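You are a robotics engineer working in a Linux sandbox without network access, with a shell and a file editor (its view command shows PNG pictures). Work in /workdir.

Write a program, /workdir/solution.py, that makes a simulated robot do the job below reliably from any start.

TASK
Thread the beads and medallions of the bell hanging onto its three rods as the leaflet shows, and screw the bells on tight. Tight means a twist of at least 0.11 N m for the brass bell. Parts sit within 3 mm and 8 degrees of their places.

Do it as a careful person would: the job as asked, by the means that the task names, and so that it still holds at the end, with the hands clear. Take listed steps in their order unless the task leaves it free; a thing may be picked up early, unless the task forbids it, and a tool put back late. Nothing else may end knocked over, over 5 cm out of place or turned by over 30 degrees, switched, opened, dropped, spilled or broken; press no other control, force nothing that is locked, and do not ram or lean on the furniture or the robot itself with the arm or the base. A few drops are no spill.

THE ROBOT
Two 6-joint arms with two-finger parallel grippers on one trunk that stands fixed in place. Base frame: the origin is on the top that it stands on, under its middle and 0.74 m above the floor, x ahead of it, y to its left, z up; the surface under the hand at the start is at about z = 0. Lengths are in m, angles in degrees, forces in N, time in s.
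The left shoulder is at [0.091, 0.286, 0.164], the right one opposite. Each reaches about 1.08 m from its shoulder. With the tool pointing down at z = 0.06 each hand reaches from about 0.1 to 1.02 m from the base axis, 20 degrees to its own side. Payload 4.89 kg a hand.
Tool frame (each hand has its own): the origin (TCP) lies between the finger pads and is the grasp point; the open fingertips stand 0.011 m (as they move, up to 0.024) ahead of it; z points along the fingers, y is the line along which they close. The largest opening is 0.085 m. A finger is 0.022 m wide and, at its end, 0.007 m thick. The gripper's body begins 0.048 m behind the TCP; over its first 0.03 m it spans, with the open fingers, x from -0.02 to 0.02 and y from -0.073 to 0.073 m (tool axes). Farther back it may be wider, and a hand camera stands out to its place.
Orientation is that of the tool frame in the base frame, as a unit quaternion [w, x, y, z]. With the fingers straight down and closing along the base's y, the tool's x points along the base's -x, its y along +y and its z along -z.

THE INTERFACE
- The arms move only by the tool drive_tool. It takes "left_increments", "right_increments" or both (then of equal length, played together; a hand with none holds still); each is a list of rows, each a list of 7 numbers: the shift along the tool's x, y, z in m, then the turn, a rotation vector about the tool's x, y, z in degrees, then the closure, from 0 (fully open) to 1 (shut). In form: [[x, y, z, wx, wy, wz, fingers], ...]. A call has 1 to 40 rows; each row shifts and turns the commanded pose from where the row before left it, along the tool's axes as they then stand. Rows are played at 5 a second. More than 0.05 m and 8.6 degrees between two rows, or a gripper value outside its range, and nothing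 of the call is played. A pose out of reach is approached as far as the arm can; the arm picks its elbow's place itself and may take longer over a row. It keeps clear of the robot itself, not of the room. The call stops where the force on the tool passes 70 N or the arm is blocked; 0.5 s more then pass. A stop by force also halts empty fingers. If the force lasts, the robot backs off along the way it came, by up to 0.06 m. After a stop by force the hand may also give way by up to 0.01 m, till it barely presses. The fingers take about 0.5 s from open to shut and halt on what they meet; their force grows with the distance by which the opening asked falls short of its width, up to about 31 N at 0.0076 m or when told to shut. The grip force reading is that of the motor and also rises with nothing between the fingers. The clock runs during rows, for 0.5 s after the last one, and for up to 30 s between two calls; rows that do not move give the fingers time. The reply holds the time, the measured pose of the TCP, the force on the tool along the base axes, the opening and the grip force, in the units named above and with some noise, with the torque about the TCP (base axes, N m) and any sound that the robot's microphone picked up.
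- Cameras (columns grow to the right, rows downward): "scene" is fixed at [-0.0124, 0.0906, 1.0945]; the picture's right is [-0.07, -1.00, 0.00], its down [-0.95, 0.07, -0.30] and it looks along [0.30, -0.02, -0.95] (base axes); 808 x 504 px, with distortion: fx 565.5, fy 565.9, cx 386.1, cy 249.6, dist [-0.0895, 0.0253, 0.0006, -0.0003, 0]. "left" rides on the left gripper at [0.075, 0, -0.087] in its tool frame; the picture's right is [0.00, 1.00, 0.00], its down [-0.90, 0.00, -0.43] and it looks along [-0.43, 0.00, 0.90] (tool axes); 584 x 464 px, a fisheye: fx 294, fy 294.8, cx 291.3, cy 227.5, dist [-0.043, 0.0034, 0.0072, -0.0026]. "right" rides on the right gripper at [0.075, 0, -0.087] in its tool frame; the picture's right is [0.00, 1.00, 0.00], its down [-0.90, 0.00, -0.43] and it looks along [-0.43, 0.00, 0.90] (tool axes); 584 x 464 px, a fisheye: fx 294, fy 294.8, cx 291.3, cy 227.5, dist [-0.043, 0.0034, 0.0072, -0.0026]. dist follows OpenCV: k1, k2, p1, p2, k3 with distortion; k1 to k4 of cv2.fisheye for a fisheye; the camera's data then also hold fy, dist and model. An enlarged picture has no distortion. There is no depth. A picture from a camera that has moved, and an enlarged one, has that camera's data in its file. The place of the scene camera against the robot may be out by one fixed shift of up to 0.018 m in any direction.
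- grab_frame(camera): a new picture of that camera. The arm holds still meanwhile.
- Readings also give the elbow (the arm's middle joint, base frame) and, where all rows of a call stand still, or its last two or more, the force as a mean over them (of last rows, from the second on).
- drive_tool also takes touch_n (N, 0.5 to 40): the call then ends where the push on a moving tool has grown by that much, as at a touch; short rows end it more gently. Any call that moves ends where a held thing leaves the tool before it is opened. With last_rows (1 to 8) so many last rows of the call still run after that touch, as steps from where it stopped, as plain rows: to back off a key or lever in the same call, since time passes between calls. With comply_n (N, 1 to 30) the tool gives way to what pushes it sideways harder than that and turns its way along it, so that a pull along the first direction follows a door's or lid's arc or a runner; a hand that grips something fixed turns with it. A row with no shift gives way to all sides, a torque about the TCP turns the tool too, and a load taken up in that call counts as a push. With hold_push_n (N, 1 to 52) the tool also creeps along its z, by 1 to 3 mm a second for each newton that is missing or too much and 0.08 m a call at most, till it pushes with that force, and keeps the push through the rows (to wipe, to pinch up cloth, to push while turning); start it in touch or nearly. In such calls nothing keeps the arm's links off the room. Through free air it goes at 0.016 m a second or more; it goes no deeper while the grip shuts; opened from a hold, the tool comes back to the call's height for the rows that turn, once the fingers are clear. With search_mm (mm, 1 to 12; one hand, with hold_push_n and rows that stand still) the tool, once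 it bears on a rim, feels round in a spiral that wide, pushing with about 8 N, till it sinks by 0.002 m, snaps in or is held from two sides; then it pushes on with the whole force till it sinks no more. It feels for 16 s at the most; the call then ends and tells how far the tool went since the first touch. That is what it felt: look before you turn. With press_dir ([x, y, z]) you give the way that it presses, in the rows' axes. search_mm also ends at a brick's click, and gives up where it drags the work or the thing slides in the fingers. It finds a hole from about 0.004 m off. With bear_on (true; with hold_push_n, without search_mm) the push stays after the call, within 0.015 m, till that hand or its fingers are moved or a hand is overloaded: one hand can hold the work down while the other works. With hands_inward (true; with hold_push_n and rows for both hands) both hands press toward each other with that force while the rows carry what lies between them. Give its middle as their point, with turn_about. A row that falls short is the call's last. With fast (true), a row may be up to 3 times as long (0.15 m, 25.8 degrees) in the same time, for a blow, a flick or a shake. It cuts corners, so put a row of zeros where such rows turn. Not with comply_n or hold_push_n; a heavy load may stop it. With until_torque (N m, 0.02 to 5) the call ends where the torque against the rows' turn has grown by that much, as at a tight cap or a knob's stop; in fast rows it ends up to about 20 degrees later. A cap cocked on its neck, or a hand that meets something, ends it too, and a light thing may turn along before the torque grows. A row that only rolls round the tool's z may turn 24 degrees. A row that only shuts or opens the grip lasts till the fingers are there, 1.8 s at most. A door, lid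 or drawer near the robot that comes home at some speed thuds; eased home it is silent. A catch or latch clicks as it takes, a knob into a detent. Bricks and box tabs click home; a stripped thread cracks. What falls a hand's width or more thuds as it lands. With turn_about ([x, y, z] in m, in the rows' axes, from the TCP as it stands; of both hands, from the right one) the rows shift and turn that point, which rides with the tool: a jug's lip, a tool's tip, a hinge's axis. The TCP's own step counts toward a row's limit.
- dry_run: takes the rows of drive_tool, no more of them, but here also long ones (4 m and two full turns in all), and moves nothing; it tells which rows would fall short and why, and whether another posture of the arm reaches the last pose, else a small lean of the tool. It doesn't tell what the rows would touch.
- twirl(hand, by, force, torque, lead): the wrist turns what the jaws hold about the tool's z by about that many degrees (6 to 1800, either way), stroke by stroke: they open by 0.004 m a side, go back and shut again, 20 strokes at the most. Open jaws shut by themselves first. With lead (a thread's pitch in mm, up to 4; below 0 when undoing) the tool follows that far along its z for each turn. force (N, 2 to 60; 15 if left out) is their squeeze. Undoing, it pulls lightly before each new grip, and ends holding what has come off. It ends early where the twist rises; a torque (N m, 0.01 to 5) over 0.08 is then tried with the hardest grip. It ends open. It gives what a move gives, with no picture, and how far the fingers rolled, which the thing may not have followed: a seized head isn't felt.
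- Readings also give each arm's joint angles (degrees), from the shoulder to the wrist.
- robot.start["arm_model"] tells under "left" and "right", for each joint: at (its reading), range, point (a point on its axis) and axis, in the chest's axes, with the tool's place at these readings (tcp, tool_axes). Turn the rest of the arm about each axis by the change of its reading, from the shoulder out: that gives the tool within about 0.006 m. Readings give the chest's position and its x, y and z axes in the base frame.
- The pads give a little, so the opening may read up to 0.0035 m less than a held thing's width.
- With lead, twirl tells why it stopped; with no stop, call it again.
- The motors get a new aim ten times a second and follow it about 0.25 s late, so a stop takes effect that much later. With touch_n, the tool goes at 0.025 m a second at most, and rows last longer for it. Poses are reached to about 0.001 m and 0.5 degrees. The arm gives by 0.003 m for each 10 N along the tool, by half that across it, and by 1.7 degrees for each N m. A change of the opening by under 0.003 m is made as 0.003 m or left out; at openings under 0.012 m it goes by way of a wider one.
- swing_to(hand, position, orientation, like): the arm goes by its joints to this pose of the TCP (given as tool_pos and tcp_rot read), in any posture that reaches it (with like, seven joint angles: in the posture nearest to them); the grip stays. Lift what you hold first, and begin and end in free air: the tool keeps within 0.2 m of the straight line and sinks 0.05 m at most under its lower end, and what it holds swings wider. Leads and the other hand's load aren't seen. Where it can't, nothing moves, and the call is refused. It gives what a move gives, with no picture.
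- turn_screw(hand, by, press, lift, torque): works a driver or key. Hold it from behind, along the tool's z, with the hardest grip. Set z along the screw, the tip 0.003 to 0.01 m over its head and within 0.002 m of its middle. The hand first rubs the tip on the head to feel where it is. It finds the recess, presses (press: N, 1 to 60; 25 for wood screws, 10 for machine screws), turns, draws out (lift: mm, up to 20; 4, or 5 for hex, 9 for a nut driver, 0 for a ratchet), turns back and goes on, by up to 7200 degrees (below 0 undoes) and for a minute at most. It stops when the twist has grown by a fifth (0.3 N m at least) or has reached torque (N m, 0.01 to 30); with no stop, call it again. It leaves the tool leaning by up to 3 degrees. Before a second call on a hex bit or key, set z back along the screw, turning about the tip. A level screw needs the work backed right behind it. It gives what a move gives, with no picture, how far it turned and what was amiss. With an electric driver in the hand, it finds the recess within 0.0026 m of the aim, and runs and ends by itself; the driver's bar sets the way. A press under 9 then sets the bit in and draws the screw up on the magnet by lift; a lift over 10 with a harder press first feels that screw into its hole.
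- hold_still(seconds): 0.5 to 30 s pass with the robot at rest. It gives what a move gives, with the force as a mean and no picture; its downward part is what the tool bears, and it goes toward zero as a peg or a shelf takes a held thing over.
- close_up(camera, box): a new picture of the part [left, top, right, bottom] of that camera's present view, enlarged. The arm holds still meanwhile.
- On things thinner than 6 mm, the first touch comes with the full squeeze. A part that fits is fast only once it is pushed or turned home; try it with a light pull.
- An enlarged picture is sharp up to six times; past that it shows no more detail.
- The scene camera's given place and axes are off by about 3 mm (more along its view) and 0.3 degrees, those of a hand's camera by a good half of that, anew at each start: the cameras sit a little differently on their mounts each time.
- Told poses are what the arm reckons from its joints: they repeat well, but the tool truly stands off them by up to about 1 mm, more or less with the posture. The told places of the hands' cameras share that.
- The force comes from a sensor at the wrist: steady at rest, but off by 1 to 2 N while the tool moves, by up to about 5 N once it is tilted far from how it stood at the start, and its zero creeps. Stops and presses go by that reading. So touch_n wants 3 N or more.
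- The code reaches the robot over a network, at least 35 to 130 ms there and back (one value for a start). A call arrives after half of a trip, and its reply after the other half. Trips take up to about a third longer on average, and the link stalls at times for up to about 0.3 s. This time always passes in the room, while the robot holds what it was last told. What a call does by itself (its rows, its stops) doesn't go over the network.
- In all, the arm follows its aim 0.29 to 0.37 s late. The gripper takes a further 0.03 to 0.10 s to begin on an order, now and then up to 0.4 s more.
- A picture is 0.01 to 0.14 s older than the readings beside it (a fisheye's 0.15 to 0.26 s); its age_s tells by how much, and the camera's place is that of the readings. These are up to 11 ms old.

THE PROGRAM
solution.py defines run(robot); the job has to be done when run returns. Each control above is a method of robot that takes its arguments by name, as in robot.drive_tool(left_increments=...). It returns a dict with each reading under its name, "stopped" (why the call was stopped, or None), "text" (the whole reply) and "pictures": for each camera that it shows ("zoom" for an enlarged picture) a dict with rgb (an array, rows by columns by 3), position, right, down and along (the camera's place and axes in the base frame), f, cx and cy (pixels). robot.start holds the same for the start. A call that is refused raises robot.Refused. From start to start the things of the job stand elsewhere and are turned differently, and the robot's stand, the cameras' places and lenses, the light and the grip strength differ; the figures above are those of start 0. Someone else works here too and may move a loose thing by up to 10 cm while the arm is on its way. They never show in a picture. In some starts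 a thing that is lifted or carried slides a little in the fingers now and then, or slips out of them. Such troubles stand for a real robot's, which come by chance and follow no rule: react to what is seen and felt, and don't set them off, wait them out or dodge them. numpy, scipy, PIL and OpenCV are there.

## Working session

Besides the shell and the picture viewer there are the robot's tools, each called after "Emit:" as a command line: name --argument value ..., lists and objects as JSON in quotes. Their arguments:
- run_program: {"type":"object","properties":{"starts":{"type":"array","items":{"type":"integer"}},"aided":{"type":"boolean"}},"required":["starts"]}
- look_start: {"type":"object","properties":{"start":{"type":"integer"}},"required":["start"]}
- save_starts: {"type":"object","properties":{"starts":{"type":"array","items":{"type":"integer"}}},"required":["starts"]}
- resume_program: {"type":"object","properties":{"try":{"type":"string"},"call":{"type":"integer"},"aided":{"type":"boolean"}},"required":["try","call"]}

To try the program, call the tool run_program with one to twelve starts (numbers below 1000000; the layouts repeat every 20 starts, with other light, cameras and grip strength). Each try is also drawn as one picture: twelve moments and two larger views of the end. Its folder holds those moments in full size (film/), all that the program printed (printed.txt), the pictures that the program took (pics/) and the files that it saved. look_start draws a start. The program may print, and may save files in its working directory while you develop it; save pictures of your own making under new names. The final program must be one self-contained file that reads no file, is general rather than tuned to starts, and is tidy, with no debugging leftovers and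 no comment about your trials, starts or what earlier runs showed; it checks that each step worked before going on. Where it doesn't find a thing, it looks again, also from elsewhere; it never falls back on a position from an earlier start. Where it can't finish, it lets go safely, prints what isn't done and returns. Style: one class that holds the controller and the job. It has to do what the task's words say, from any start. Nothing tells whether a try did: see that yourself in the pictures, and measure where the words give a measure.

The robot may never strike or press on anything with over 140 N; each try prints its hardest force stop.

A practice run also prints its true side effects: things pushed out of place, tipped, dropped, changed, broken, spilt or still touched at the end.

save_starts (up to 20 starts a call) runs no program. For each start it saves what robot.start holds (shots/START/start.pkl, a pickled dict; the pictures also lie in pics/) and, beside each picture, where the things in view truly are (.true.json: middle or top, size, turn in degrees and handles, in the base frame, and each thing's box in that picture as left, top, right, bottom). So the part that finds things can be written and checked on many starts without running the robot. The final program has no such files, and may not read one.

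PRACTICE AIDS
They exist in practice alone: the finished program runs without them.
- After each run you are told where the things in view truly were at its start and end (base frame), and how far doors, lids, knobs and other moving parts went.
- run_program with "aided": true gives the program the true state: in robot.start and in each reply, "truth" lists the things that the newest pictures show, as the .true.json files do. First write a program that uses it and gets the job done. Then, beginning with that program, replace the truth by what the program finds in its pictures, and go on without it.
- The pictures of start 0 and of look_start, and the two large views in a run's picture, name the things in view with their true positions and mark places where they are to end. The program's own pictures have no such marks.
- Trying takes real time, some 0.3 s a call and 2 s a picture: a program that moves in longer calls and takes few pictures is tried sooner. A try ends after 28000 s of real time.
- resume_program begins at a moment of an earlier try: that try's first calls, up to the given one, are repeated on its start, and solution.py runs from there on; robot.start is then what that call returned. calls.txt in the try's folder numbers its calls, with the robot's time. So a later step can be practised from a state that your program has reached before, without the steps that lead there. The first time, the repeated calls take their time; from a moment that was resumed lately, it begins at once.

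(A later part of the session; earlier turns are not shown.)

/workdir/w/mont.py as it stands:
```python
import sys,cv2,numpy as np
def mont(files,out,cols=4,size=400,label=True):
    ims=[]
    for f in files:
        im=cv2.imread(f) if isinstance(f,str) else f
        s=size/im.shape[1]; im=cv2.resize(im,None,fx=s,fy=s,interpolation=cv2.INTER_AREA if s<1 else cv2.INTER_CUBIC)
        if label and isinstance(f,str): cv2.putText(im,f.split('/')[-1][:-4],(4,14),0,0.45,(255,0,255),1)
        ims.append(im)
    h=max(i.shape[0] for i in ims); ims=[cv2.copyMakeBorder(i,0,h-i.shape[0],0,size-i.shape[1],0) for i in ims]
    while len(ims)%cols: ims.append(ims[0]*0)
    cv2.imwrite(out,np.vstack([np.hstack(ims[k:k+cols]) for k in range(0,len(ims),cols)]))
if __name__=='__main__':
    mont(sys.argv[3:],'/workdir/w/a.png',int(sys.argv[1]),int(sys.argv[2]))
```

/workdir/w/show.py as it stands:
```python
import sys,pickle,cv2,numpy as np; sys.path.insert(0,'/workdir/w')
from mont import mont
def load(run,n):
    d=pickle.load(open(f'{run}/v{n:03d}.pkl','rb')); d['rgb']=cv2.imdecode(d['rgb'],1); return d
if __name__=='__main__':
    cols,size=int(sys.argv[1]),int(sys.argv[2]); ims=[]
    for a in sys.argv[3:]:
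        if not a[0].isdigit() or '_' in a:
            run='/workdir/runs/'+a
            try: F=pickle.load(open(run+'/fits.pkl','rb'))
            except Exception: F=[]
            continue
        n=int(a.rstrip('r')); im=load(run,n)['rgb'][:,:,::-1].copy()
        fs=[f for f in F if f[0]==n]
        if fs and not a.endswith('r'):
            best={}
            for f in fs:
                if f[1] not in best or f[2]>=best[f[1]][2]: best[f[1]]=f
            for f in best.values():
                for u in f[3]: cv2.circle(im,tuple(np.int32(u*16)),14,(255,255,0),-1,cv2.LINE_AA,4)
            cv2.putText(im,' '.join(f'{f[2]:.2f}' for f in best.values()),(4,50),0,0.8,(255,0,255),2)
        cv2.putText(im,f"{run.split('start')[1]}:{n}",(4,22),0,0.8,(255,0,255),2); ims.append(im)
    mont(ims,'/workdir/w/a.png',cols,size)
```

Emit:
run_program --starts '[8,9,12,13,14,15,16,19]' --aided true

```text
start 8: the program ran to its end; ended at 953 s after 655 calls; force stops 0; side effects: none; picture: runs/022_start8/film.png
truly, at the start (base frame, m): green round bead middle [0.276, 0.239, 0.015], turned -83.0 degrees; blue mirror medallion middle [0.35, -0.336, 0.027], turned -90.0 degrees; yellow barrel bead middle [0.338, 0.247, 0.018], turned -83.0 degrees; yellow barrel bead middle [0.284, 0.174, 0.018], turned -83.0 degrees; orange mirror medallion middle [0.35, -0.27, 0.027], turned -90.0 degrees; pink round bead middle [0.345, 0.181, 0.015], turned -83.0 degrees; green round bead middle [0.292, 0.108, 0.015], turned -83.0 degrees; blue mirror medallion middle [0.35, -0.402, 0.027], turned -90.0 degrees; yellow barrel bead middle [0.353, 0.116, 0.018], turned -83.0 degrees; brass bell middle [0.288, -0.27, 0.024], turned -90.0 degrees; brass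 bell middle [0.288, -0.336, 0.024], turned -90.0 degrees; brass bell middle [0.288, -0.402, 0.024], turned -90.0 degrees; bell hanging leaflet middle [0.582, -0.303, 0.133], turned -91.0 degrees; bead tray middle [0.315, 0.178, 0.007], turned -83.0 degrees; hanger bar middle [0.295, -0.08, 0.076], turned -90.0 degrees; bead bar holder middle [0.295, -0.08, 0.014], turned -90.0 degrees
truly, at the end (base frame, m): green round bead middle [0.295, -0.16, 0.049], turned -72.0 degrees; blue mirror medallion middle [0.296, 0.0, 0.081], turned 90.0 degrees; yellow barrel bead middle [0.295, -0.16, 0.116], turned -51.0 degrees; yellow barrel bead middle [0.296, 0.0, 0.116], turned -61.0 degrees; orange mirror medallion middle [0.295, -0.08, 0.087], turned -91.0 degrees; pink round bead middle [0.295, -0.08, 0.119], turned -63.0 degrees; green round bead middle [0.295, -0.001, 0.049], turned -145.0 degrees; blue mirror medallion middle [0.295, -0.16, 0.081], turned -90.0 degrees; yellow barrel bead middle [0.295, -0.08, 0.052], turned -76.0 degrees; brass bell middle [0.295, 0.0, 0.147], turned -120.0 degrees; brass bell middle [0.295, -0.08, 0.147], turned -125.0 degrees; brass bell middle [0.295, -0.16, 0.147], turned -122.0 degrees

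start 9: the program ran to its end; ended at 1208 s after 811 calls; force stops 0; side effects: none; picture: runs/022_start9/film.png
truly, at the start (base frame, m): green round bead middle [0.276, 0.245, 0.015], turned -91.0 degrees; blue mirror medallion middle [0.348, -0.341, 0.027], turned -88.0 degrees; yellow barrel bead middle [0.338, 0.244, 0.018], turned -91.0 degrees; yellow barrel bead middle [0.275, 0.179, 0.018], turned -91.0 degrees; orange mirror medallion middle [0.346, -0.275, 0.027], turned -88.0 degrees; pink round bead middle [0.337, 0.178, 0.015], turned -91.0 degrees; green round bead middle [0.274, 0.113, 0.015], turned -91.0 degrees; blue mirror medallion middle [0.351, -0.406, 0.027], turned -88.0 degrees; yellow barrel bead middle [0.336, 0.112, 0.018], turned -91.0 degrees; brass bell middle [0.284, -0.277, 0.024], turned -88.0 degrees; brass bell middle [0.286, -0.343, 0.024], turned -88.0 degrees; brass bell middle [0.289, -0.409, 0.024], turned -88.0 degrees; bell hanging leaflet middle [0.595, -0.36, 0.133], turned -97.0 degrees; hanger bar middle [0.295, -0.08, 0.076], turned -90.0 degrees; bead bar holder middle [0.295, -0.08, 0.014], turned -90.0 degrees; bell tray middle [0.317, -0.342, 0.007], turned -88.0 degrees
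truly, at the end (base frame, m): green round bead middle [0.295, -0.16, 0.049], turned -92.0 degrees; blue mirror medallion middle [0.295, 0.0, 0.081], turned -91.0 degrees; yellow barrel bead middle [0.295, -0.16, 0.116], turned -92.0 degrees; yellow barrel bead middle [0.295, 0.0, 0.116], turned -92.0 degrees; orange mirror medallion middle [0.295, -0.08, 0.087], turned -91.0 degrees; pink round bead middle [0.294, -0.08, 0.119], turned -93.0 degrees; green round bead middle [0.296, -0.001, 0.049], turned -93.0 degrees; blue mirror medallion middle [0.295, -0.16, 0.081], turned -90.0 degrees; yellow barrel bead middle [0.295, -0.08, 0.052], turned -92.0 degrees; brass bell middle [0.295, 0.0, 0.147], turned -114.0 degrees; brass bell middle [0.295, -0.08, 0.147], turned -42.0 degrees; brass bell middle [0.295, -0.16, 0.147], turned 2.0 degrees

start 12: the program ran to its end; ended at 401 s after 313 calls; force stops 0; side effects: none; picture: runs/022_start12/film.png
truly, at the start (base frame, m): green round bead middle [0.279, 0.271, 0.015], turned -92.0 degrees; blue mirror medallion middle [0.348, -0.337, 0.027], turned -85.0 degrees; yellow barrel bead middle [0.341, 0.269, 0.018], turned -92.0 degrees; yellow barrel bead middle [0.277, 0.205, 0.018], turned -92.0 degrees; orange mirror medallion middle [0.343, -0.271, 0.027], turned -85.0 degrees; pink round bead middle [0.339, 0.203, 0.015], turned -92.0 degrees; green round bead middle [0.275, 0.139, 0.015], turned -92.0 degrees; blue mirror medallion middle [0.353, -0.403, 0.027], turned -85.0 degrees; yellow barrel bead middle [0.337, 0.137, 0.018], turned -92.0 degrees; brass bell middle [0.281, -0.276, 0.024], turned -85.0 degrees; brass bell middle [0.286, -0.342, 0.024], turned -85.0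 degrees; brass bell middle [0.291, -0.408, 0.024], turned -85.0 degrees; bell hanging leaflet middle [0.58, -0.311, 0.133], turned -100.0 degrees; hanger bar middle [0.295, -0.08, 0.076], turned -90.0 degrees; bead bar holder middle [0.295, -0.08, 0.014], turned -90.0 degrees; bead tray middle [0.308, 0.204, 0.007], turned -92.0 degrees
truly, at the end (base frame, m): green round bead middle [0.334, -0.428, 0.016], turned 117.0 degrees; blue mirror medallion middle [0.348, -0.335, 0.027], turned -85.0 degrees; yellow barrel bead middle [0.341, 0.269, 0.018], turned -92.0 degrees; yellow barrel bead middle [0.276, 0.205, 0.018], turned -92.0 degrees; orange mirror medallion middle [0.342, -0.27, 0.027], turned -85.0 degrees; pink round bead middle [0.338, 0.203, 0.015], turned -92.0 degrees; green round bead middle [0.295, 0.0, 0.049], turned -36.0 degrees; blue mirror medallion middle [0.353, -0.4, 0.027], turned -85.0 degrees; yellow barrel bead middle [0.296, -0.08, 0.052], turned -91.0 degrees; brass bell middle [0.28, -0.275, 0.024], turned -85.0 degrees; brass bell middle [0.286, -0.341, 0.024], turned -85.0 degrees; brass bell middle [0.291, -0.409, 0.024], turned -82.0 degrees
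Stopped: no green bead is found.
Not done: the blue medallion is not on the left rod.
Not done: the yellow bead is not on the left rod.
Not done: the bell is not on the left rod.
Not done: no bell is tight on the left rod.
Not done: the orange medallion is not on the middle rod.
Not done: the pink bead is not on the middle rod.
Not done: the bell is not on the middle rod.
Not done: no bell is tight on the middle rod.
Not done: the green bead is not on the right rod.
Not done: the blue medallion is not on the right rod.
Not done: the yellow bead is not on the right rod.
Not done: the bell is not on the right rod.
Not done: no bell is tight on the right rod.

start 13: the program ran to its end; ended at 972 s after 720 calls; force stops 0; side effects: none; picture: runs/022_start13/film.png
truly, at the start (base frame, m): green round bead middle [0.269, 0.256, 0.015], turned -80.0 degrees; blue mirror medallion middle [0.34, -0.345, 0.027], turned -87.0 degrees; yellow barrel bead middle [0.33, 0.267, 0.018], turned -80.0 degrees; yellow barrel bead middle [0.281, 0.191, 0.018], turned -80.0 degrees; orange mirror medallion middle [0.337, -0.279, 0.027], turned -87.0 degrees; pink round bead middle [0.342, 0.202, 0.015], turned -80.0 degrees; green round bead middle [0.292, 0.126, 0.015], turned -80.0 degrees; blue mirror medallion middle [0.344, -0.411, 0.027], turned -87.0 degrees; yellow barrel bead middle [0.353, 0.137, 0.018], turned -80.0 degrees; brass bell middle [0.275, -0.282, 0.024], turned -87.0 degrees; brass bell middle [0.278, -0.348, 0.024], turned -87.0 degrees; brass bell middle [0.282, -0.414, 0.024], turned -87.0 degrees; bell hanging leaflet middle [0.582, -0.315, 0.133], turned -88.0 degrees; hanger bar middle [0.295, -0.08, 0.076], turned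 -90.0 degrees; bead bar holder middle [0.295, -0.08, 0.014], turned -90.0 degrees
truly, at the end (base frame, m): green round bead middle [0.295, -0.159, 0.049], turned -102.0 degrees; blue mirror medallion middle [0.296, 0.001, 0.081], turned -90.0 degrees; yellow barrel bead middle [0.295, -0.159, 0.116], turned -98.0 degrees; yellow barrel bead middle [0.296, 0.001, 0.116], turned -59.0 degrees; orange mirror medallion middle [0.295, -0.079, 0.087], turned -90.0 degrees; pink round bead middle [0.295, -0.079, 0.119], turned 3.0 degrees; green round bead middle [0.296, 0.0, 0.049], turned -68.0 degrees; blue mirror medallion middle [0.295, -0.159, 0.081], turned -89.0 degrees; yellow barrel bead middle [0.295, -0.079, 0.052], turned -37.0 degrees; brass bell middle [0.295, 0.0, 0.147], turned -110.0 degrees; brass bell middle [0.295, -0.08, 0.147], turned -122.0 degrees; brass bell middle [0.295, -0.16, 0.147], turned -115.0 degrees

start 14: the program ran to its end; ended at 1580 s after 1079 calls; force stops 0; side effects: none; picture: runs/022_start14/film.png
truly, at the start (base frame, m): green round bead middle [0.269, 0.256, 0.015], turned -79.0 degrees; blue mirror medallion middle [0.341, -0.343, 0.027], turned -87.0 degrees; yellow barrel bead middle [0.329, 0.268, 0.018], turned -79.0 degrees; yellow barrel bead middle [0.281, 0.191, 0.018], turned -79.0 degrees; orange mirror medallion middle [0.337, -0.277, 0.027], turned -87.0 degrees; pink round bead middle [0.342, 0.203, 0.015], turned -79.0 degrees; green round bead middle [0.293, 0.126, 0.015], turned -79.0 degrees; blue mirror medallion middle [0.345, -0.409, 0.027], turned -87.0 degrees; yellow barrel bead middle [0.354, 0.138, 0.018], turned -79.0 degrees; brass bell middle [0.275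, -0.28, 0.024], turned -87.0 degrees; brass bell middle [0.279, -0.346, 0.024], turned -87.0 degrees; brass bell middle [0.283, -0.412, 0.024], turned -87.0 degrees; bell hanging leaflet middle [0.553, -0.41, 0.133], turned -94.0 degrees; hanger bar middle [0.295, -0.08, 0.076], turned -90.0 degrees; bead bar holder middle [0.295, -0.08, 0.014], turned -90.0 degrees; bell tray middle [0.31, -0.344, 0.007], turned -87.0 degrees
truly, at the end (base frame, m): green round bead middle [0.295, -0.161, 0.049], turned -100.0 degrees; blue mirror medallion middle [0.295, -0.001, 0.081], turned 89.0 degrees; yellow barrel bead middle [0.295, -0.16, 0.116], turned 149.0 degrees; yellow barrel bead middle [0.295, 0.0, 0.116], turned -36.0 degrees; orange mirror medallion middle [0.295, -0.08, 0.087], turned -91.0 degrees; pink round bead middle [0.295, -0.081, 0.119], turned -76.0 degrees; green round bead middle [0.295, -0.001, 0.049], turned -68.0 degrees; blue mirror medallion middle [0.295, -0.16, 0.081], turned -90.0 degrees; yellow barrel bead middle [0.296, -0.081, 0.052], turned -179.0 degrees; brass bell middle [0.295, 0.0, 0.147], turned 146.0 degrees; brass bell middle [0.295, -0.08, 0.147], turned -130.0 degrees; brass bell middle [0.295, -0.16, 0.147], turned -120.0 degrees

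start 15: the program ran to its end; ended at 1263 s after 847 calls; force stops 0; side effects: none; picture: runs/022_start15/film.png
truly, at the start (base frame, m): green round bead middle [0.279, 0.256, 0.015], turned -90.0 degrees; blue mirror medallion middle [0.344, -0.362, 0.027], turned -94.0 degrees; yellow barrel bead middle [0.341, 0.256, 0.018], turned -90.0 degrees; yellow barrel bead middle [0.279, 0.19, 0.018], turned -90.0 degrees; orange mirror medallion middle [0.348, -0.296, 0.027], turned -94.0 degrees; pink round bead middle [0.341, 0.19, 0.015], turned -90.0 degrees; green round bead middle [0.279, 0.124, 0.015], turned -90.0 degrees; blue mirror medallion middle [0.34, -0.428, 0.027], turned -94.0 degrees; yellow barrel bead middle [0.341, 0.124, 0.018], turned -90.0 degrees; brass bell middle [0.286, -0.292, 0.024], turned -94.0 degrees; brass bell middle [0.282, -0.358, 0.024], turned -94.0 degrees; brass bell middle [0.278, -0.424, 0.024], turned -94.0 degrees; bell hanging leaflet middle [0.545, -0.366, 0.133], turned -87.0 degrees; hanger bar middle [0.295, -0.08, 0.076], turned -90.0 degrees; bead bar holder middle [0.295, -0.08, 0.014], turned -90.0 degrees; bell tray middle [0.313, -0.36, 0.007], turned -94.0 degrees
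truly, at the end (base frame, m): green round bead middle [0.295, -0.159, 0.049], turned -93.0 degrees; blue mirror medallion middle [0.296, 0.0, 0.081], turned 90.0 degrees; yellow barrel bead middle [0.295, -0.159, 0.116], turned -90.0 degrees; yellow barrel bead middle [0.296, 0.0, 0.116], turned -137.0 degrees; orange mirror medallion middle [0.296, -0.08, 0.087], turned -90.0 degrees; pink round bead middle [0.296, -0.08, 0.119], turned -73.0 degrees; green round bead middle [0.295, 0.0, 0.049], turned -77.0 degrees; blue mirror medallion middle [0.295, -0.159, 0.081], turned 90.0 degrees; yellow barrel bead middle [0.295, -0.08, 0.052], turned -90.0 degrees; brass bell middle [0.295, 0.0, 0.147], turned -54.0 degrees; brass bell middle [0.295, -0.08, 0.147], turned -131.0 degrees; brass bell middle [0.295, -0.16, 0.147], turned -118.0 degrees

start 16: the program ran to its end; ended at 583 s after 397 calls; force stops 0; side effects: none; picture: runs/022_start16/film.png
truly, at the start (base frame, m): green round bead middle [0.229, 0.254, 0.015], turned -90.0 degrees; blue mirror medallion middle [0.284, -0.355, 0.027], turned -99.0 degrees; yellow barrel bead middle [0.291, 0.254, 0.018], turned -90.0 degrees; yellow barrel bead middle [0.23, 0.188, 0.018], turned -90.0 degrees; orange mirror medallion middle [0.294, -0.289, 0.027], turned -99.0 degrees; pink round bead middle [0.292, 0.188, 0.015], turned -90.0 degrees; green round bead middle [0.23, 0.122, 0.015], turned -90.0 degrees; blue mirror medallion middle [0.274, -0.42, 0.027], turned -99.0 degrees; yellow barrel bead middle [0.292, 0.122, 0.018], turned -90.0 degrees; brass bell middle [0.233, -0.28, 0.024], turned -99.0 degrees; brass bell middle [0.223, -0.345, 0.024], turned -99.0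 degrees; brass bell middle [0.212, -0.41, 0.024], turned -99.0 degrees; bell hanging leaflet middle [0.519, -0.355, 0.133], turned -81.0 degrees; hanger bar middle [0.245, -0.08, 0.076], turned -90.0 degrees
truly, at the end (base frame, m): green round bead middle [0.246, -0.16, 0.049], turned -119.0 degrees; blue mirror medallion middle [0.246, 0.0, 0.081], turned -137.0 degrees; yellow barrel bead middle [0.291, 0.254, 0.018], turned -90.0 degrees; yellow barrel bead middle [0.23, 0.188, 0.018], turned -90.0 degrees; orange mirror medallion middle [0.236, -0.282, 0.013], turned -87.0 degrees; pink round bead middle [0.292, 0.188, 0.015], turned -90.0 degrees; green round bead middle [0.246, 0.001, 0.049], turned -90.0 degrees; blue mirror medallion middle [0.293, -0.413, 0.013], turned -92.0 degrees; yellow barrel bead middle [0.246, -0.079, 0.052], turned -90.0 degrees; brass bell middle [0.199, -0.284, 0.024], turned -78.0 degrees; brass bell middle [0.2, -0.347, 0.024], turned -86.0 degrees; brass bell middle [0.205, -0.416, 0.024], turned -86.0 degrees
Stopped: no orange medallion is found.
Not done: the yellow bead is not on the left rod.
Not done: the bell is not on the left rod.
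Not done: no bell is tight on the left rod.
Not done: the orange medallion is not on the middle rod.
Not done: the pink bead is not on the middle rod.
Not done: the bell is not on the middle rod.
Not done: no bell is tight on the middle rod.
Not done: the blue medallion is not on the right rod.
Not done: the yellow bead is not on the right rod.
Not done: the bell is not on the right rod.
Not done: no bell is tight on the right rod.

start 19: the program ran to its end; ended at 469 s after 355 calls; force stops 0; side effects: none; picture: runs/022_start19/film.png
truly, at the start (base frame, m): green round bead middle [0.263, 0.302, 0.015], turned -80.0 degrees; blue mirror medallion middle [0.344, -0.291, 0.027], turned -89.0 degrees; yellow barrel bead middle [0.324, 0.313, 0.018], turned -80.0 degrees; yellow barrel bead middle [0.274, 0.237, 0.018], turned -80.0 degrees; orange mirror medallion middle [0.342, -0.225, 0.027], turned -89.0 degrees; pink round bead middle [0.335, 0.248, 0.015], turned -80.0 degrees; green round bead middle [0.286, 0.172, 0.015], turned -80.0 degrees; blue mirror medallion middle [0.345, -0.357, 0.027], turned -89.0 degrees; yellow barrel bead middle [0.347, 0.183, 0.018], turned -80.0 degrees; brass bell middle [0.28, -0.226, 0.024], turned -89.0 degrees; brass bell middle [0.282, -0.292, 0.024], turned -89.0 degrees; brass bell middle [0.283, -0.358, 0.024], turned -89.0 degrees; hanger bar middle [0.295, -0.03, 0.076], turned -90.0 degrees; bead bar holder middle [0.295, -0.03, 0.014], turned -90.0 degrees; bell hanging leaflet middle [0.575, -0.291, 0.133], turned -82.0 degrees
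truly, at the end (base frame, m): green round bead middle [0.295, 0.05, 0.049], turned -37.0 degrees; blue mirror medallion middle [0.344, -0.291, 0.027], turned -89.0 degrees; yellow barrel bead middle [0.324, 0.314, 0.018], turned -80.0 degrees; yellow barrel bead middle [0.274, 0.238, 0.018], turned -80.0 degrees; orange mirror medallion middle [0.342, -0.225, 0.027], turned -89.0 degrees; pink round bead middle [0.335, 0.249, 0.015], turned -80.0 degrees; green round bead middle [0.47, 0.169, 0.011], turned 97.0 degrees; blue mirror medallion middle [0.345, -0.357, 0.027], turned -89.0 degrees; yellow barrel bead middle [0.296, -0.03, 0.052], turned -71.0 degrees; brass bell middle [0.28, -0.226, 0.024], turned -89.0 degrees; brass bell middle [0.282, -0.292, 0.024], turned -89.0 degrees; brass bell middle [0.283, -0.358, 0.024], turned -89.0 degrees
Stopped: no green bead is found.
Not done: the blue medallion is not on the left rod.
Not done: the yellow bead is not on the left rod.
Not done: the bell is not on the left rod.
Not done: no bell is tight on the left rod.
Not done: the orange medallion is not on the middle rod.
Not done: the pink bead is not on the middle rod.
Not done: the bell is not on the middle rod.
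Not done: no bell is tight on the middle rod.
Not done: the green bead is not on the right rod.
Not done: the blue medallion is not on the right rod.
Not done: the yellow bead is not on the right rod.
Not done: the bell is not on the right rod.
Not done: no bell is tight on the right rod.
```

```bash
cd /workdir; for s in 12 16 19; do echo "=== $s"; n=$(grep -n DROP runs/022_start$s/events.txt | tail -1 | cut -d: -f1); tail -n +$n runs/022_start$s/events.txt | grep -v "measure_held\|hover  ->" | cut -c1-210; done
```

```text
=== 12
 210.8 DROP green bead hover [ 0.3106 -0.2099  0.2078]
 213.4 HEARD ['heard: thud']
 214.4 thread  -> False 
 223.1 on_rod  -> None  pic65
 233.9 survey [[ 0.33   -0.2098  0.3   ],[green bead]] -> None [<green bead [ 0.3343 -0.4311  0.0124] tilt53@127 yaw-135.7 s0.70 c0.87>] pic67
 233.9 find [green bead,[ 0.3103 -0.2098  0.23  ]] -> <green bead [ 0.3343 -0.4311  0.0124] tilt53@127 yaw-135.7 s0.70 c0.87> TRUE green round bead err [ 0.3 -2.1 -3.6] tilt 145
 233.9 plan_grip  -> <grip [ 0.3343 -0.4311  0.0294] yaw82 lean0 w0.0193 upFalse> 
 240.6 look_closely  -> <green bead [ 0.3328 -0.4297  0.0165] tilt35@96 yaw-179.6 s0.84 c0.83> TRUE green round bead err [-1.2 -0.7  0.5] tilt 145 pic68
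 240.6 plan_grip  -> <grip [ 0.3328 -0.4297  0.0335] yaw36 lean0 w0.0201 upFalse> 
 250.9 pick  -> False 
 257.0 survey [[ 0.333  -0.4299  0.3   ],[green bead]] -> None [<green bead [ 0.3347 -0.4292  0.0098] tilt32@98 yaw-179.4 s0.83 c0.87>] pic70
 257.0 find [green bead,[ 0.333  -0.4299  0.2299]] -> <green bead [ 0.3347 -0.4292  0.0098] tilt32@98 yaw-179.4 s0.83 c0.87> TRUE green round bead err [ 0.7 -0.2 -6.2] tilt 145
 257.0 plan_grip  -> <grip [ 0.3308 -0.4297  0.0268] yaw8 lean0 w0.0217 upFalse> 
 261.1 look_closely  -> <green bead [ 0.3329 -0.4291  0.0154] tilt35@96 yaw-179.6 s0.79 c0.85> TRUE green round bead err [-1.1 -0.1 -0.6] tilt 145 pic71
 261.1 plan_grip  -> <grip [ 0.3289 -0.4295  0.0324] yaw6 lean0 w0.0218 upFalse> 
 279.8 pick  -> False 
 285.2 survey [[ 0.33   -0.4292  0.3   ],[green bead]] -> None [<green bead [ 0.3343 -0.4272  0.0106] tilt32@98 yaw-180.1 s0.83 c0.86>] pic73
 285.2 find [green bead,[ 0.3289 -0.4292  0.2298]] -> <green bead [ 0.3343 -0.4272  0.0106] tilt32@98 yaw-180.1 s0.83 c0.86> TRUE green round bead err [ 0.3  0.8 -5.4] tilt 143
 285.2 plan_grip  -> <grip [ 0.3356 -0.4367  0.0275] yaw-82 lean20 w0.0219 upFalse> 
 292.2 look_closely  -> <green bead [ 0.3332 -0.4274  0.0154] tilt36@96 yaw-180.4 s0.84 c0.89> TRUE green round bead err [-0.8  0.6 -0.6] tilt 143 pic74
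 292.2 plan_grip  -> <grip [ 0.3327 -0.4304  0.0322] yaw-99 lean10 w0.0220 upFalse> 
 301.0 pick  -> False 
 308.8 survey [[ 0.3332 -0.4309  0.3   ],[green bead]] -> None [<green bead [ 0.3345 -0.4273  0.0103] tilt32@98 yaw-180.1 s0.83 c0.86>] pic76
 308.8 find [green bead,[ 0.3332 -0.4309  0.2297]] -> <green bead [ 0.3345 -0.4273  0.0103] tilt32@98 yaw-180.1 s0.83 c0.86> TRUE green round bead err [ 0.5  0.7 -5.7] tilt 143
 308.8 plan_grip  -> <grip [ 0.3323 -0.4327  0.0273] yaw-112 lean20 w0.0217 upFalse> 
 316.7 look_closely  -> <green bead [ 0.3332 -0.4275  0.0156] tilt37@94 yaw-179.8 s0.85 c0.89> TRUE green round bead err [-0.8  0.5 -0.4] tilt 143 pic77
 316.7 plan_grip  -> <grip [ 0.3357 -0.4259  0.0324] yaw34 lean10 w0.0199 upFalse> 
 329.9 pick  -> False 
 336.1 survey [[ 0.3356 -0.426   0.3   ],[green bead]] -> None [] pic79
 340.8 survey [[ 0.33 -0.35  0.3 ],[green bead]] -> None [] pic83
 351.5 survey [[ 0.33 -0.62  0.3 ],[green bead]] -> None [] pic84
 356.1 survey [[ 0.55 -0.35  0.36],[green bead]] -> None [] pic89
 360.6 survey [[ 0.55 -0.62  0.36],[green bead]] -> None [] pic90
 366.4 survey [[ 0.33 -0.09  0.3 ],[green bead]] -> None [] pic93
 374.1 survey [[ 0.55 -0.09  0.36],[green bead]] -> None [] pic96
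 384.3 survey [[0.33 0.17 0.3 ],[green bead]] -> None [] pic97
 388.3 survey [[0.55 0.17 0.36],[green bead]] -> None [] pic98
 392.9 survey [[0.33 0.45 0.3 ],[green bead]] -> None [] pic99
 397.7 survey [[0.55 0.45 0.36],[green bead]] -> None [] pic100
 400.8 end
=== 16
 196.7 DROP green bead hover [ 0.2646 -0.2107  0.2068]
 199.6 HEARD ['heard: thud']
 200.7 thread  -> False 
 210.6 on_rod  -> None  pic61
 222.1 survey [[ 0.33   -0.2106  0.3   ],[green bead]] -> None [<green bead [ 0.2468 -0.4396  0.0144] tilt32@90 yaw-180.0 s0.83 c0.85>] pic63
 222.1 find [green bead,[ 0.264  -0.2106  0.23  ]] -> <green bead [ 0.2468 -0.4396  0.0144] tilt32@90 yaw-180.0 s0.83 c0.85> TRUE green round bead err [-0.2 -1.6 -1.6] tilt 145
 222.1 plan_grip  -> <grip [ 0.2518 -0.4367  0.0314] yaw30 lean20 w0.0205 upFalse> 
 228.7 look_closely  -> <green bead [ 0.2462 -0.4392  0.0165] tilt35@86 yaw-179.9 s0.82 c0.81> TRUE green round bead err [-0.8 -1.2  0.5] tilt 145 pic64
 228.7 plan_grip  -> <grip [ 0.2515 -0.4366  0.0335] yaw26 lean20 w0.0200 upFalse> 
 235.6 pick  -> False 
 242.3 survey [[ 0.33   -0.4359  0.3   ],[green bead]] -> None [<green bead [ 0.2466 -0.4389  0.015 ] tilt0@0 yaw0.0 s0.73 c0.85>] pic66
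 242.3 find [green bead,[ 0.2515 -0.4359  0.23  ]] -> <green bead [ 0.2466 -0.4389  0.015 ] tilt0@0 yaw0.0 s0.73 c0.85> TRUE green round bead err [-0.4 -0.9 -1. ] tilt 145
 242.3 plan_grip  -> <grip [ 0.2524 -0.4389  0.0328] yaw0 lean20 w0.0220 upTrue> 
 247.4 look_closely  -> <green bead [ 0.2462 -0.4386  0.0163] tilt35@86 yaw-179.9 s0.84 c0.86> TRUE green round bead err [-0.8 -0.6  0.3] tilt 145 pic67
 247.4 plan_grip  -> <grip [ 0.2482 -0.4388  0.0337] yaw-4 lean20 w0.0218 upFalse> 
 254.0 pick  -> False 
 260.4 survey [[ 0.33   -0.4386  0.3   ],[green bead]] -> None [<green bead [ 0.2466 -0.439   0.015 ] tilt0@0 yaw0.0 s0.72 c0.85>] pic69
 260.4 find [green bead,[ 0.248  -0.4386  0.23  ]] -> <green bead [ 0.2466 -0.439   0.015 ] tilt0@0 yaw0.0 s0.72 c0.85> TRUE green round bead err [-0.4 -1.  -1. ] tilt 145
 260.4 plan_grip  -> <grip [ 0.2524 -0.439   0.0328] yaw0 lean20 w0.0220 upTrue> 
 265.5 look_closely  -> <green bead [ 0.2463 -0.4387  0.0164] tilt35@86 yaw-179.9 s0.84 c0.85> TRUE green round bead err [-0.7 -0.7  0.4] tilt 145 pic70
 265.5 plan_grip  -> <grip [ 0.2492 -0.4389  0.0332] yaw-4 lean10 w0.0218 upFalse> 
 287.1 pick  -> True 
 299.9 set_down  -> None [0.4713 0.1731 0.0321] [<green bead [0.4703 0.1698 0.0135] tilt35@165 yaw-100.7 s0.00 c0.00>]
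 304.3 find [green bead,[0.471  0.1731 0.2301]] -> <green bead [0.4703 0.1698 0.0135] tilt35@165 yaw-100.7 s0.00 c0.00> TRUE pink round bead err [178.3 -18.2  -1.5] tilt 0
 310.3 plan_grip  -> <grip [0.4649 0.1702 0.0299] yaw-5 lean-12 w0.0219 upFalse> 
 316.8 plan_grip  -> <grip [0.4518 0.1757 0.0267] yaw-17 lean-27 w0.0219 upFalse> 
 325.2 look_closely  -> <green bead [0.4611 0.1728 0.0097] tilt81@163 yaw-106.6 s0.80 c0.85> TRUE green round bead err [ 0.1 -1.2 -1.3] tilt 100 pic72
 325.2 plan_grip  -> <grip [0.452  0.1756 0.0267] yaw-17 lean-27 w0.0219 upFalse> 
 333.5 pick  -> True 
 347.3 set_down  -> None [0.4741 0.1855 0.0229] [<green bead [0.4702 0.171  0.0109] tilt1@-112 yaw-14.9 s0.00 c0.00>]
 351.9 find [green bead,[0.474  0.1857 0.2303]] -> <green bead [0.4702 0.171  0.0109] tilt1@-112 yaw-14.9 s0.00 c0.00> TRUE green round bead err [ 9.2 -3.  -0.1] tilt 100
 351.9 plan_grip  -> <grip [0.4702 0.171  0.0279] yaw0 lean0 w0.0220 upTrue> 
 361.4 look_closely  -> <green bead [0.47   0.1709 0.01  ] tilt0@-124 yaw-14.9 s0.81 c0.92>  pic73
 361.4 plan_grip  -> <grip [0.47   0.1709 0.027 ] yaw0 lean0 w0.0220 upTrue> 
 370.1 pick  -> True 
 384.8 lower_onto  -> True tip [ 0.2454 -0.1602  0.135 ] F [-0.4, 1.2, 1.0] foot 0.0638
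 386.2 thread  -> True 
 390.0 on_rod  -> <green bead [ 0.2452 -0.1604  0.0484] tilt0@0 yaw0.0 s0.78 c0.73>  pic76
 390.0 add [green bead,2] -> None 
 390.0 find [blue medallion,[ 0.2449 -0.0006  0.135 ]] -> <blue medallion [ 0.2835 -0.3552  0.027 ] tilt0@0 yaw81.5 s0.83 c0.87> TRUE blue mirror medallion err [19.5 -8.2 -0. ] tilt 0
 396.5 plan_grip  -> <grip [ 0.284  -0.3523  0.0487] yaw82 lean10 w0.0158 upTrue> 
 403.3 plan_grip  -> <grip [ 0.2636 -0.3419  0.049 ] yaw-267 lean20 w0.0159 upTrue> 
 409.8 look_closely  -> <blue medallion [ 0.2637 -0.3476  0.0277] tilt0@146 yaw-266.9 s0.83 c0.96> TRUE blue mirror medallion err [-0.3 -0.6  0.7] tilt 0 pic78
 409.8 plan_grip  -> <grip [ 0.2634 -0.3418  0.0487] yaw-267 lean20 w0.0159 upTrue> 
 417.8 pick  -> True 
 417.8 ASKEW -47.40938204395803
 430.4 lower_onto  -> True tip [ 0.2447 -0.0005  0.135 ] F [-0.7, -0.5, 5.1] foot 0.0589
 432.2 thread  -> True 
 437.3 on_rod  -> <blue medallion [ 0.2447 -0.0001  0.0812] tilt0@0 yaw42.8 s0.66 c0.72>  pic81
 437.3 add [blue medallion,0] -> None 
 437.3 find [orange medallion,[ 0.2451 -0.0807  0.135 ]] -> <orange medallion [ 0.2936 -0.2902  0.027 ] tilt0@0 yaw81.3 s0.81 c0.84> TRUE orange mirror medallion err [57.6 -8.2 14. ] tilt 90
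 437.3 plan_grip  -> <grip [ 0.2936 -0.2902  0.049 ] yaw81 lean0 w0.0158 upTrue> 
 443.9 look_closely  -> None  pic82
 443.9 pick  -> False 
 452.3 survey [[ 0.33   -0.2901  0.3   ],[orange medallion]] -> None [] pic88
 468.3 survey [[ 0.33 -0.35  0.3 ],[orange medallion]] -> None [] pic95
 492.4 survey [[ 0.33 -0.09  0.3 ],[orange medallion]] -> None [] pic99
 502.6 survey [[ 0.55 -0.35  0.36],[orange medallion]] -> None [] pic104
 516.1 survey [[ 0.55 -0.09  0.36],[orange medallion]] -> None [] pic106
 525.3 survey [[ 0.33 -0.62  0.3 ],[orange medallion]] -> None [] pic109
 549.5 is_solid  -> False  pic116
 549.5 survey [[ 0.55 -0.62  0.36],[orange medallion]] -> None [] pic116
 557.4 survey [[0.33 0.17 0.3 ],[orange medallion]] -> None [] pic120
 570.4 survey [[0.55 0.17 0.36],[orange medallion]] -> None [] pic122
 576.1 survey [[0.33 0.45 0.3 ],[orange medallion]] -> None [] pic123
 580.8 survey [[0.55 0.45 0.36],[orange medallion]] -> None [] pic124
 583.4 end
=== 19
 105.0 DROP green bead hover [0.3101 0.0004 0.207 ]
 107.7 HEARD ['heard: thud']
 108.8 thread  -> False 
 117.7 on_rod  -> None  pic45
 120.8 survey [[0.33   0.0006 0.3   ],[green bead]] -> None [<green bead [0.263  0.3026 0.015 ] tilt0@0 yaw0.0 s0.81 c0.80>,<green bead [0.3666 0.0371 0.0095] tilt81@-57 yaw35.8 s0.80 c0.80>] pic48
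 120.8 find [green bead,[0.3099 0.0006 0.2297]] -> <green bead [0.3666 0.0371 0.0095] tilt81@-57 yaw35.8 s0.80 c0.80> TRUE green round bead err [ 0.6  0.1 -1.5] tilt 100
 120.8 plan_grip  -> <grip [0.3666 0.0371 0.0265] yaw-192 lean0 w0.0217 upFalse> 
 130.7 look_closely  -> <green bead [0.3673 0.0369 0.0108] tilt80@-59 yaw35.6 s0.79 c0.80> TRUE green round bead err [ 1.3 -0.1 -0.2] tilt 100 pic49
 130.7 plan_grip  -> <grip [0.3673 0.0369 0.0278] yaw16 lean0 w0.0215 upFalse> 
 148.1 pick  -> True 
 158.8 set_down  -> None [0.4707 0.1699 0.0277] [<green bead [0.4706 0.1694 0.0109] tilt80@0 yaw-264.1 s0.00 c0.00>]
 163.3 find [green bead,[0.4703 0.1707 0.2298]] -> <green bead [0.4706 0.1694 0.0109] tilt80@0 yaw-264.1 s0.00 c0.00> TRUE yellow barrel bead err [124.6 -14.6  -7.1] tilt 0
 163.3 plan_grip  -> None 
 163.3 look_closely  -> None  pic49
 163.3 pick  -> False 
 182.7 is_solid  -> True  pic54
 182.7 survey [[0.4703 0.1708 0.36  ],[green bead]] -> None [<green bead [0.2631 0.3031 0.015 ] tilt0@0 yaw0.0 s0.83 c0.87>,<green bead [0.4708 0.1688 0.0115] tilt78@1 yaw89.6 s0.81 c0.77>] pic54
 182.7 find [green bead,[0.4703 0.1708 0.2298]] -> <green bead [0.4708 0.1688 0.0115] tilt78@1 yaw89.6 s0.81 c0.77> TRUE green round bead err [ 0.8 -0.2  0.5] tilt 100
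 182.7 plan_grip  -> None 
 182.7 look_closely  -> None  pic54
 182.7 pick  -> False 
 200.1 is_solid  -> True  pic59
 200.1 survey [[0.4707 0.169  0.36  ],[green bead]] -> None [<green bead [0.2631 0.3033 0.015 ] tilt0@0 yaw0.0 s0.82 c0.87>,<green bead [0.4704 0.1689 0.012 ] tilt79@-0 yaw78.3 s0.82 c0.76>] pic59
 200.1 find [green bead,[0.4707 0.169  0.3602]] -> <green bead [0.4704 0.1689 0.012 ] tilt79@-0 yaw78.3 s0.82 c0.76> TRUE green round bead err [ 0.4 -0.1  1. ] tilt 100
 200.1 plan_grip  -> None 
 200.1 look_closely  -> None  pic59
 200.1 pick  -> False 
 217.4 is_solid  -> True  pic64
 217.4 survey [[0.4705 0.169  0.36  ],[green bead]] -> None [<green bead [0.2634 0.3029 0.015 ] tilt0@0 yaw0.0 s0.82 c0.87>,<green bead [0.4704 0.1686 0.0119] tilt81@0 yaw-270.0 s0.82 c0.76>] pic64
 217.4 find [green bead,[0.4705 0.169  0.3599]] -> <green bead [0.4704 0.1686 0.0119] tilt81@0 yaw-270.0 s0.82 c0.76> TRUE green round bead err [ 0.4 -0.4  0.9] tilt 100
 217.4 plan_grip  -> <grip [0.461  0.1686 0.0289] yaw0 lean-27 w0.0219 upFalse> 
 224.4 look_closely  -> <green bead [0.4714 0.1692 0.0096] tilt80@-0 yaw-265.9 s0.80 c0.84> TRUE green round bead err [ 1.4  0.2 -1.4] tilt 100 pic65
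 224.4 plan_grip  -> None 
 224.4 pick  -> False 
 233.8 survey [[0.4608 0.1685 0.36  ],[green bead]] -> None [<green bead [0.2629 0.303  0.015 ] tilt0@0 yaw0.0 s0.83 c0.87>] pic67
 233.8 find [green bead,[0.4608 0.1685 0.2298]] -> <green bead [0.2629 0.303  0.015 ] tilt0@0 yaw0.0 s0.83 c0.87> TRUE green round bead err [-0.1  0.   0. ] tilt 0
 233.8 plan_grip  -> <grip [0.2658 0.3038 0.032 ] yaw15 lean10 w0.0220 upTrue> 
 239.5 look_closely  -> <green bead [0.2636 0.3038 0.0137] tilt1@172 yaw-0.0 s0.81 c0.93> TRUE green round bead err [ 0.6  0.8 -1.3] tilt 0 pic68
 239.5 plan_grip  -> <grip [0.2657 0.3017 0.0306] yaw-45 lean10 w0.0220 upTrue> 
 252.0 pick  -> True 
 263.4 lower_onto  -> True tip [0.2953 0.0504 0.135 ] F [0.4, -0.3, 1.6] foot 0.0659
 264.8 thread  -> True 
 268.5 on_rod  -> <green bead [0.2953 0.0505 0.0489] tilt0@0 yaw0.0 s0.79 c0.77>  pic71
 268.5 add [green bead,0] -> None 
 268.5 find [yellow bead,[ 0.2953 -0.0296  0.135 ]] -> <yellow bead [0.3469 0.1835 0.018 ] tilt0@0 yaw0.0 s0.76 c0.82> TRUE yellow barrel bead err [ 0.9 -0.5  0. ] tilt 0
 268.5 plan_grip  -> <grip [0.3469 0.1835 0.033 ] yaw15 lean0 w0.0220 upTrue> 
 273.4 look_closely  -> <yellow bead [0.3465 0.1842 0.0186] tilt0@134 yaw-0.0 s0.79 c0.85> TRUE yellow barrel bead err [0.5 0.2 0.6] tilt 0 pic72
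 273.4 plan_grip  -> <grip [0.3465 0.1842 0.0336] yaw-0 lean0 w0.0220 upTrue> 
 284.7 pick  -> True 
 295.7 lower_onto  -> True tip [ 0.2952 -0.0292  0.135 ] F [0.6, -0.3, 1.4] foot 0.0642
 297.1 thread  -> True 
 300.8 on_rod  -> <yellow bead [ 0.2953 -0.0297  0.0532] tilt0@0 yaw0.0 s0.71 c0.29>  pic75
 300.8 add [yellow bead,1] -> None 
 325.2 is_solid  -> True  pic80
 325.2 survey [[ 0.33   -0.1096  0.3   ],[green bead]] -> None [<green bead [0.4672 0.1646 0.0146] tilt79@-2 yaw78.7 s0.75 c0.72>] pic80
 325.2 find [green bead,[ 0.2953 -0.1096  0.135 ]] -> <green bead [0.4672 0.1646 0.0146] tilt79@-2 yaw78.7 s0.75 c0.72> TRUE green round bead err [-2.8 -4.4  3.6] tilt 100
 330.5 plan_grip  -> None 
 330.5 look_closely  -> None  pic80
 330.5 pick  -> False 
 347.0 is_solid  -> True  pic84
 347.0 survey [[0.4503 0.4787 0.36  ],[green bead]] -> None [<green bead [0.47   0.17   0.0126] tilt83@-4 yaw81.7 s0.79 c0.68>] pic84
 347.0 find [green bead,[0.4503 0.4787 0.6219]] -> <green bead [0.47   0.17   0.0126] tilt83@-4 yaw81.7 s0.79 c0.68> TRUE green round bead err [0.  1.  1.6] tilt 100
 347.0 plan_grip  -> <grip [0.4604 0.1707 0.0296] yaw-4 lean-28 w0.0219 upFalse> 
 353.9 look_closely  -> <green bead [0.4713 0.1689 0.0098] tilt80@-1 yaw83.3 s0.80 c0.84> TRUE green round bead err [ 1.3 -0.1 -1.2] tilt 100 pic85
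 353.9 plan_grip  -> None 
 353.9 pick  -> False 
 372.6 is_solid  -> True  pic89
 372.6 survey [[0.4614 0.1709 0.36  ],[green bead]] -> None [<green bead [0.4704 0.169  0.013 ] tilt79@-1 yaw78.2 s0.82 c0.77>] pic89
 372.6 find [green bead,[0.4614 0.1709 0.23  ]] -> <green bead [0.4704 0.169  0.013 ] tilt79@-1 yaw78.2 s0.82 c0.77> TRUE green round bead err [0.4 0.  2. ] tilt 100
 372.6 plan_grip  -> None 
 372.6 look_closely  -> None  pic89
 372.6 pick  -> False 
 389.7 is_solid  -> True  pic93
 389.7 survey [[0.4706 0.1689 0.36  ],[green bead]] -> None [<green bead [0.47   0.1688 0.0125] tilt81@0 yaw-269.9 s0.82 c0.77>] pic93
 389.7 find [green bead,[0.4706 0.1689 0.3598]] -> <green bead [0.47   0.1688 0.0125] tilt81@0 yaw-269.9 s0.82 c0.77> TRUE green round bead err [ 0.  -0.2  1.5] tilt 100
 389.7 plan_grip  -> <grip [0.4606 0.1687 0.0295] yaw0 lean-27 w0.0219 upFalse> 
 396.5 look_closely  -> <green bead [0.4709 0.169  0.0099] tilt80@0 yaw-269.9 s0.80 c0.83> TRUE green round bead err [ 0.9 -0.  -1.1] tilt 100 pic94
 396.5 plan_grip  -> None 
 396.5 pick  -> False 
 405.8 survey [[0.4604 0.1691 0.36  ],[green bead]] -> None [] pic95
 408.2 survey [[0.55 0.17 0.36],[green bead]] -> None [] pic96
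 412.4 survey [[0.33 0.17 0.3 ],[green bead]] -> None [] pic97
 420.8 survey [[ 0.55 -0.09  0.36],[green bead]] -> None [] pic99
 425.9 survey [[ 0.33 -0.09  0.3 ],[green bead]] -> None [] pic100
 433.6 survey [[0.55 0.45 0.36],[green bead]] -> None [] pic101
 438.0 survey [[0.33 0.45 0.3 ],[green bead]] -> None [] pic102
 445.0 survey [[ 0.55 -0.35  0.36],[green bead]] -> None [] pic104
 450.5 survey [[ 0.33 -0.35  0.3 ],[green bead]] -> None [] pic107
 460.7 survey [[ 0.55 -0.62  0.36],[green bead]] -> None [] pic108
 464.9 survey [[ 0.33 -0.62  0.3 ],[green bead]] -> None [] pic109
 468.6 end
```

```bash
cd /workdir; awk '$1>=240.6 && $1<=330' runs/022_start12/log.txt | grep "drive_tool" | grep -E "touch_n|r 5 \{\}" | cut -c1-175; echo; awk '$1>=228.7 && $1<=300' runs/022_start16/log.txt | grep "drive_tool" | cut -c1-175;  python3 w/show.py 4 360 022_start12 67 68 71 74 77 022_start16 64 70 82 83 84 85 86
```

```text
 246.8 drive_tool r 5 {} [0.3334, -0.4298, 0.0686] J6 -67.9 F [-0.4, -0.3, 1.1] T [0.07, -0.07, 0.02] gap 0.0367  
 249.3 drive_tool r 8 {'touch_n': 8} [0.3334, -0.4302, 0.0347] J6 -67.9 F [-0.7, -0.5, 1.2] T [0.05, -0.08, 0.02] gap 0.0367 stopped in row 8 (right hand): the force on the to
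 250.9 drive_tool r 5 {} [0.3326, -0.4296, 0.2299] J6 -67.9 F [0.1, 0.1, -0.2] T [-0.01, 0.02, 0.0] gap 0.0367  
 255.9 drive_tool r 5 {} [0.3328, -0.43, 0.3004] J6 -31.5 F [0.0, 0.1, 0.6] T [0.0, -0.01, 0.0] gap 0.0851  
 265.1 drive_tool r 7 {'touch_n': 8} [0.3289, -0.4299, 0.0324] J6 -38.2 F [-0.4, 0.5, 1.1] T [-0.06, -0.05, 0.03] gap 0.0389  
 276.9 drive_tool r 5 {} [0.3294, -0.4303, 0.0329] J6 -37.7 F [0.7, -0.6, 1.2] T [0.12, 0.04, -0.17] gap 0.0249  
 279.8 drive_tool r 5 {} [0.3295, -0.4291, 0.2295] J6 -37.4 F [0.0, 0.0, -0.2] T [0.0, 0.0, 0.01] gap 0.0389  
 298.0 drive_tool r 5 {} [0.3327, -0.4306, 0.067] J6 58.3 F [-0.1, 0.0, 0.5] T [-0.01, 0.01, 0.03] gap 0.0392  
 299.4 drive_tool r 7 {'touch_n': 8} [0.3335, -0.4309, 0.0584] J6 58.4 F [0.1, -1.2, 0.7] T [0.16, -0.02, 0.01] gap 0.0392 stopped in row 4 (right hand): the force on the tool
 301.0 drive_tool r 5 {} [0.3329, -0.4308, 0.2293] J6 58.4 F [-0.1, -0.6, 0.7] T [0.11, -0.01, 0.0] gap 0.0392  
 325.8 drive_tool r 5 {} [0.3349, -0.4253, 0.0675] J6 -55.4 F [-0.6, -0.4, 0.6] T [0.04, -0.1, -0.01] gap 0.0364  
 328.2 drive_tool r 8 {'touch_n': 8} [0.3363, -0.4266, 0.0363] J6 -55.5 F [0.6, -0.6, 3.0] T [0.08, -0.08, 0.0] gap 0.0364 stopped in row 8 (right hand): the force on the tool
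 329.9 drive_tool r 5 {} [0.3351, -0.4256, 0.2293] J6 -55.5 F [-0.3, -0.2, 0.9] T [0.03, -0.06, -0.01] gap 0.0364  

 231.4 drive_tool r 1 {} [0.2514, -0.4359, 0.0681] J6 -50.1 F [0.4, -0.4, 0.0] T [0.04, 0.02, -0.03] gap 0.0371  
 233.8 drive_tool r 7 {'touch_n': 8} [0.2516, -0.4364, 0.0371] J6 -50.3 F [0.9, 0.0, 0.8] T [-0.05, 0.03, -0.04] gap 0.0371 stopped in row 7 (right hand): the force on the too
 235.6 drive_tool r 5 {} [0.2515, -0.4357, 0.23] J6 -50.3 F [0.6, -0.1, -1.1] T [-0.04, 0.13, -0.09] gap 0.0371  
 236.6 drive_tool r 1 {} [0.2514, -0.4356, 0.2299] J6 -50.2 F [0.8, -0.3, -1.1] T [-0.01, 0.14, -0.09] gap 0.0371  
 241.2 drive_tool r 6 {} [0.3308, -0.4359, 0.2997] J6 -32.6 F [-0.1, 0.0, -1.0] T [-0.03, -0.02, -0.02] gap 0.0853  
 244.7 drive_tool r 3 {} [0.2518, -0.4386, 0.2301] J6 -31.2 F [0.7, -0.9, -1.1] T [0.1, 0.13, -0.05] gap 0.0392  
 246.3 drive_tool r 4 {} [0.2523, -0.4382, 0.1029] J6 -31.1 F [0.5, -1.0, -0.8] T [0.1, 0.09, -0.08] gap 0.0392  
 250.0 drive_tool r 1 {} [0.2479, -0.4382, 0.0686] J6 -29.0 F [0.6, -0.8, -1.4] T [0.06, 0.15, -0.06] gap 0.0392  
 252.3 drive_tool r 7 {'touch_n': 8} [0.2479, -0.4384, 0.0374] J6 -29.3 F [0.6, -0.8, -1.3] T [0.08, 0.13, -0.04] gap 0.0392 stopped in row 7 (right hand): the force on the to
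 254.0 drive_tool r 5 {} [0.2479, -0.4386, 0.2298] J6 -29.2 F [0.6, -1.0, -1.8] T [0.1, 0.15, -0.07] gap 0.0392  
 255.0 drive_tool r 1 {} [0.2481, -0.4389, 0.23] J6 -29.1 F [0.9, -1.2, -2.1] T [0.13, 0.2, -0.08] gap 0.0392  
 259.2 drive_tool r 3 {} [0.3303, -0.4396, 0.3006] J6 -33.7 F [-0.2, -0.2, -0.6] T [0.04, -0.04, -0.02] gap 0.0853  
 262.7 drive_tool r 3 {} [0.2524, -0.4392, 0.2297] J6 -31.4 F [0.8, -1.1, -1.3] T [0.12, 0.16, -0.06] gap 0.0392  
 264.3 drive_tool r 4 {} [0.2526, -0.4396, 0.1026] J6 -31.5 F [0.2, -0.9, -1.2] T [0.08, 0.08, -0.05] gap 0.0392  
 268.4 drive_tool r 4 {} [0.2526, -0.4395, 0.2302] J6 -31.6 F [0.6, -1.0, -2.0] T [0.09, 0.19, -0.08] gap 0.0392  
 269.6 drive_tool r 2 {} [0.2499, -0.4388, 0.2294] J6 -35.7 F [0.7, -0.6, -1.0] T [0.06, 0.12, -0.03] gap 0.0392  
 271.3 drive_tool r 5 {} [0.2491, -0.4383, 0.0686] J6 -35.7 F [0.3, -0.5, -0.7] T [0.04, 0.05, -0.03] gap 0.0392  
 273.7 drive_tool r 8 {'touch_n': 8} [0.2491, -0.4391, 0.035] J6 -36.0 F [0.9, -0.4, -0.7] T [0.04, 0.13, -0.02] gap 0.0392  
 285.4 drive_tool r 5 {} [0.2498, -0.4388, 0.0351] J6 -35.1 F [0.2, -0.1, 2.7] T [0.09, 0.11, -0.32] gap 0.0245  
 287.1 drive_tool r 5 {} [0.2494, -0.4385, 0.2303] J6 -35.9 F [0.7, -0.8, -1.8] T [0.09, 0.13, -0.08] gap 0.0216  
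 288.7 drive_tool r 4 {} [0.2492, -0.4387, 0.3607] J6 -36.0 F [0.4, -0.8, -1.6] T [0.09, 0.08, -0.06] gap 0.0216  
 292.9 drive_tool r 17 {} [0.4725, 0.1729, 0.3595] J6 -28.2 F [0.4, 0.1, -0.4] T [-0.03, 0.01, -0.04] gap 0.0216  
 295.5 drive_tool r 8 {} [0.4723, 0.1718, 0.0591] J6 -28.3 F [0.0, 0.2, 0.0] T [-0.05, -0.01, -0.03] gap 0.0216  
 298.5 drive_tool r 10 {'touch_n': 6} [0.4713, 0.1731, 0.0322] J6 -28.2 F [0.0, 0.4, 1.1] T [-0.05, -0.03, -0.01] gap 0.0216 stopped in row 10 (right hand): the force on the t
 299.9 drive_tool r 2 {} [0.4713, 0.1731, 0.0321] J6 -28.2 F [0.1, 0.2, 0.5] T [-0.02, -0.01, -0.03] gap 0.0385  
```

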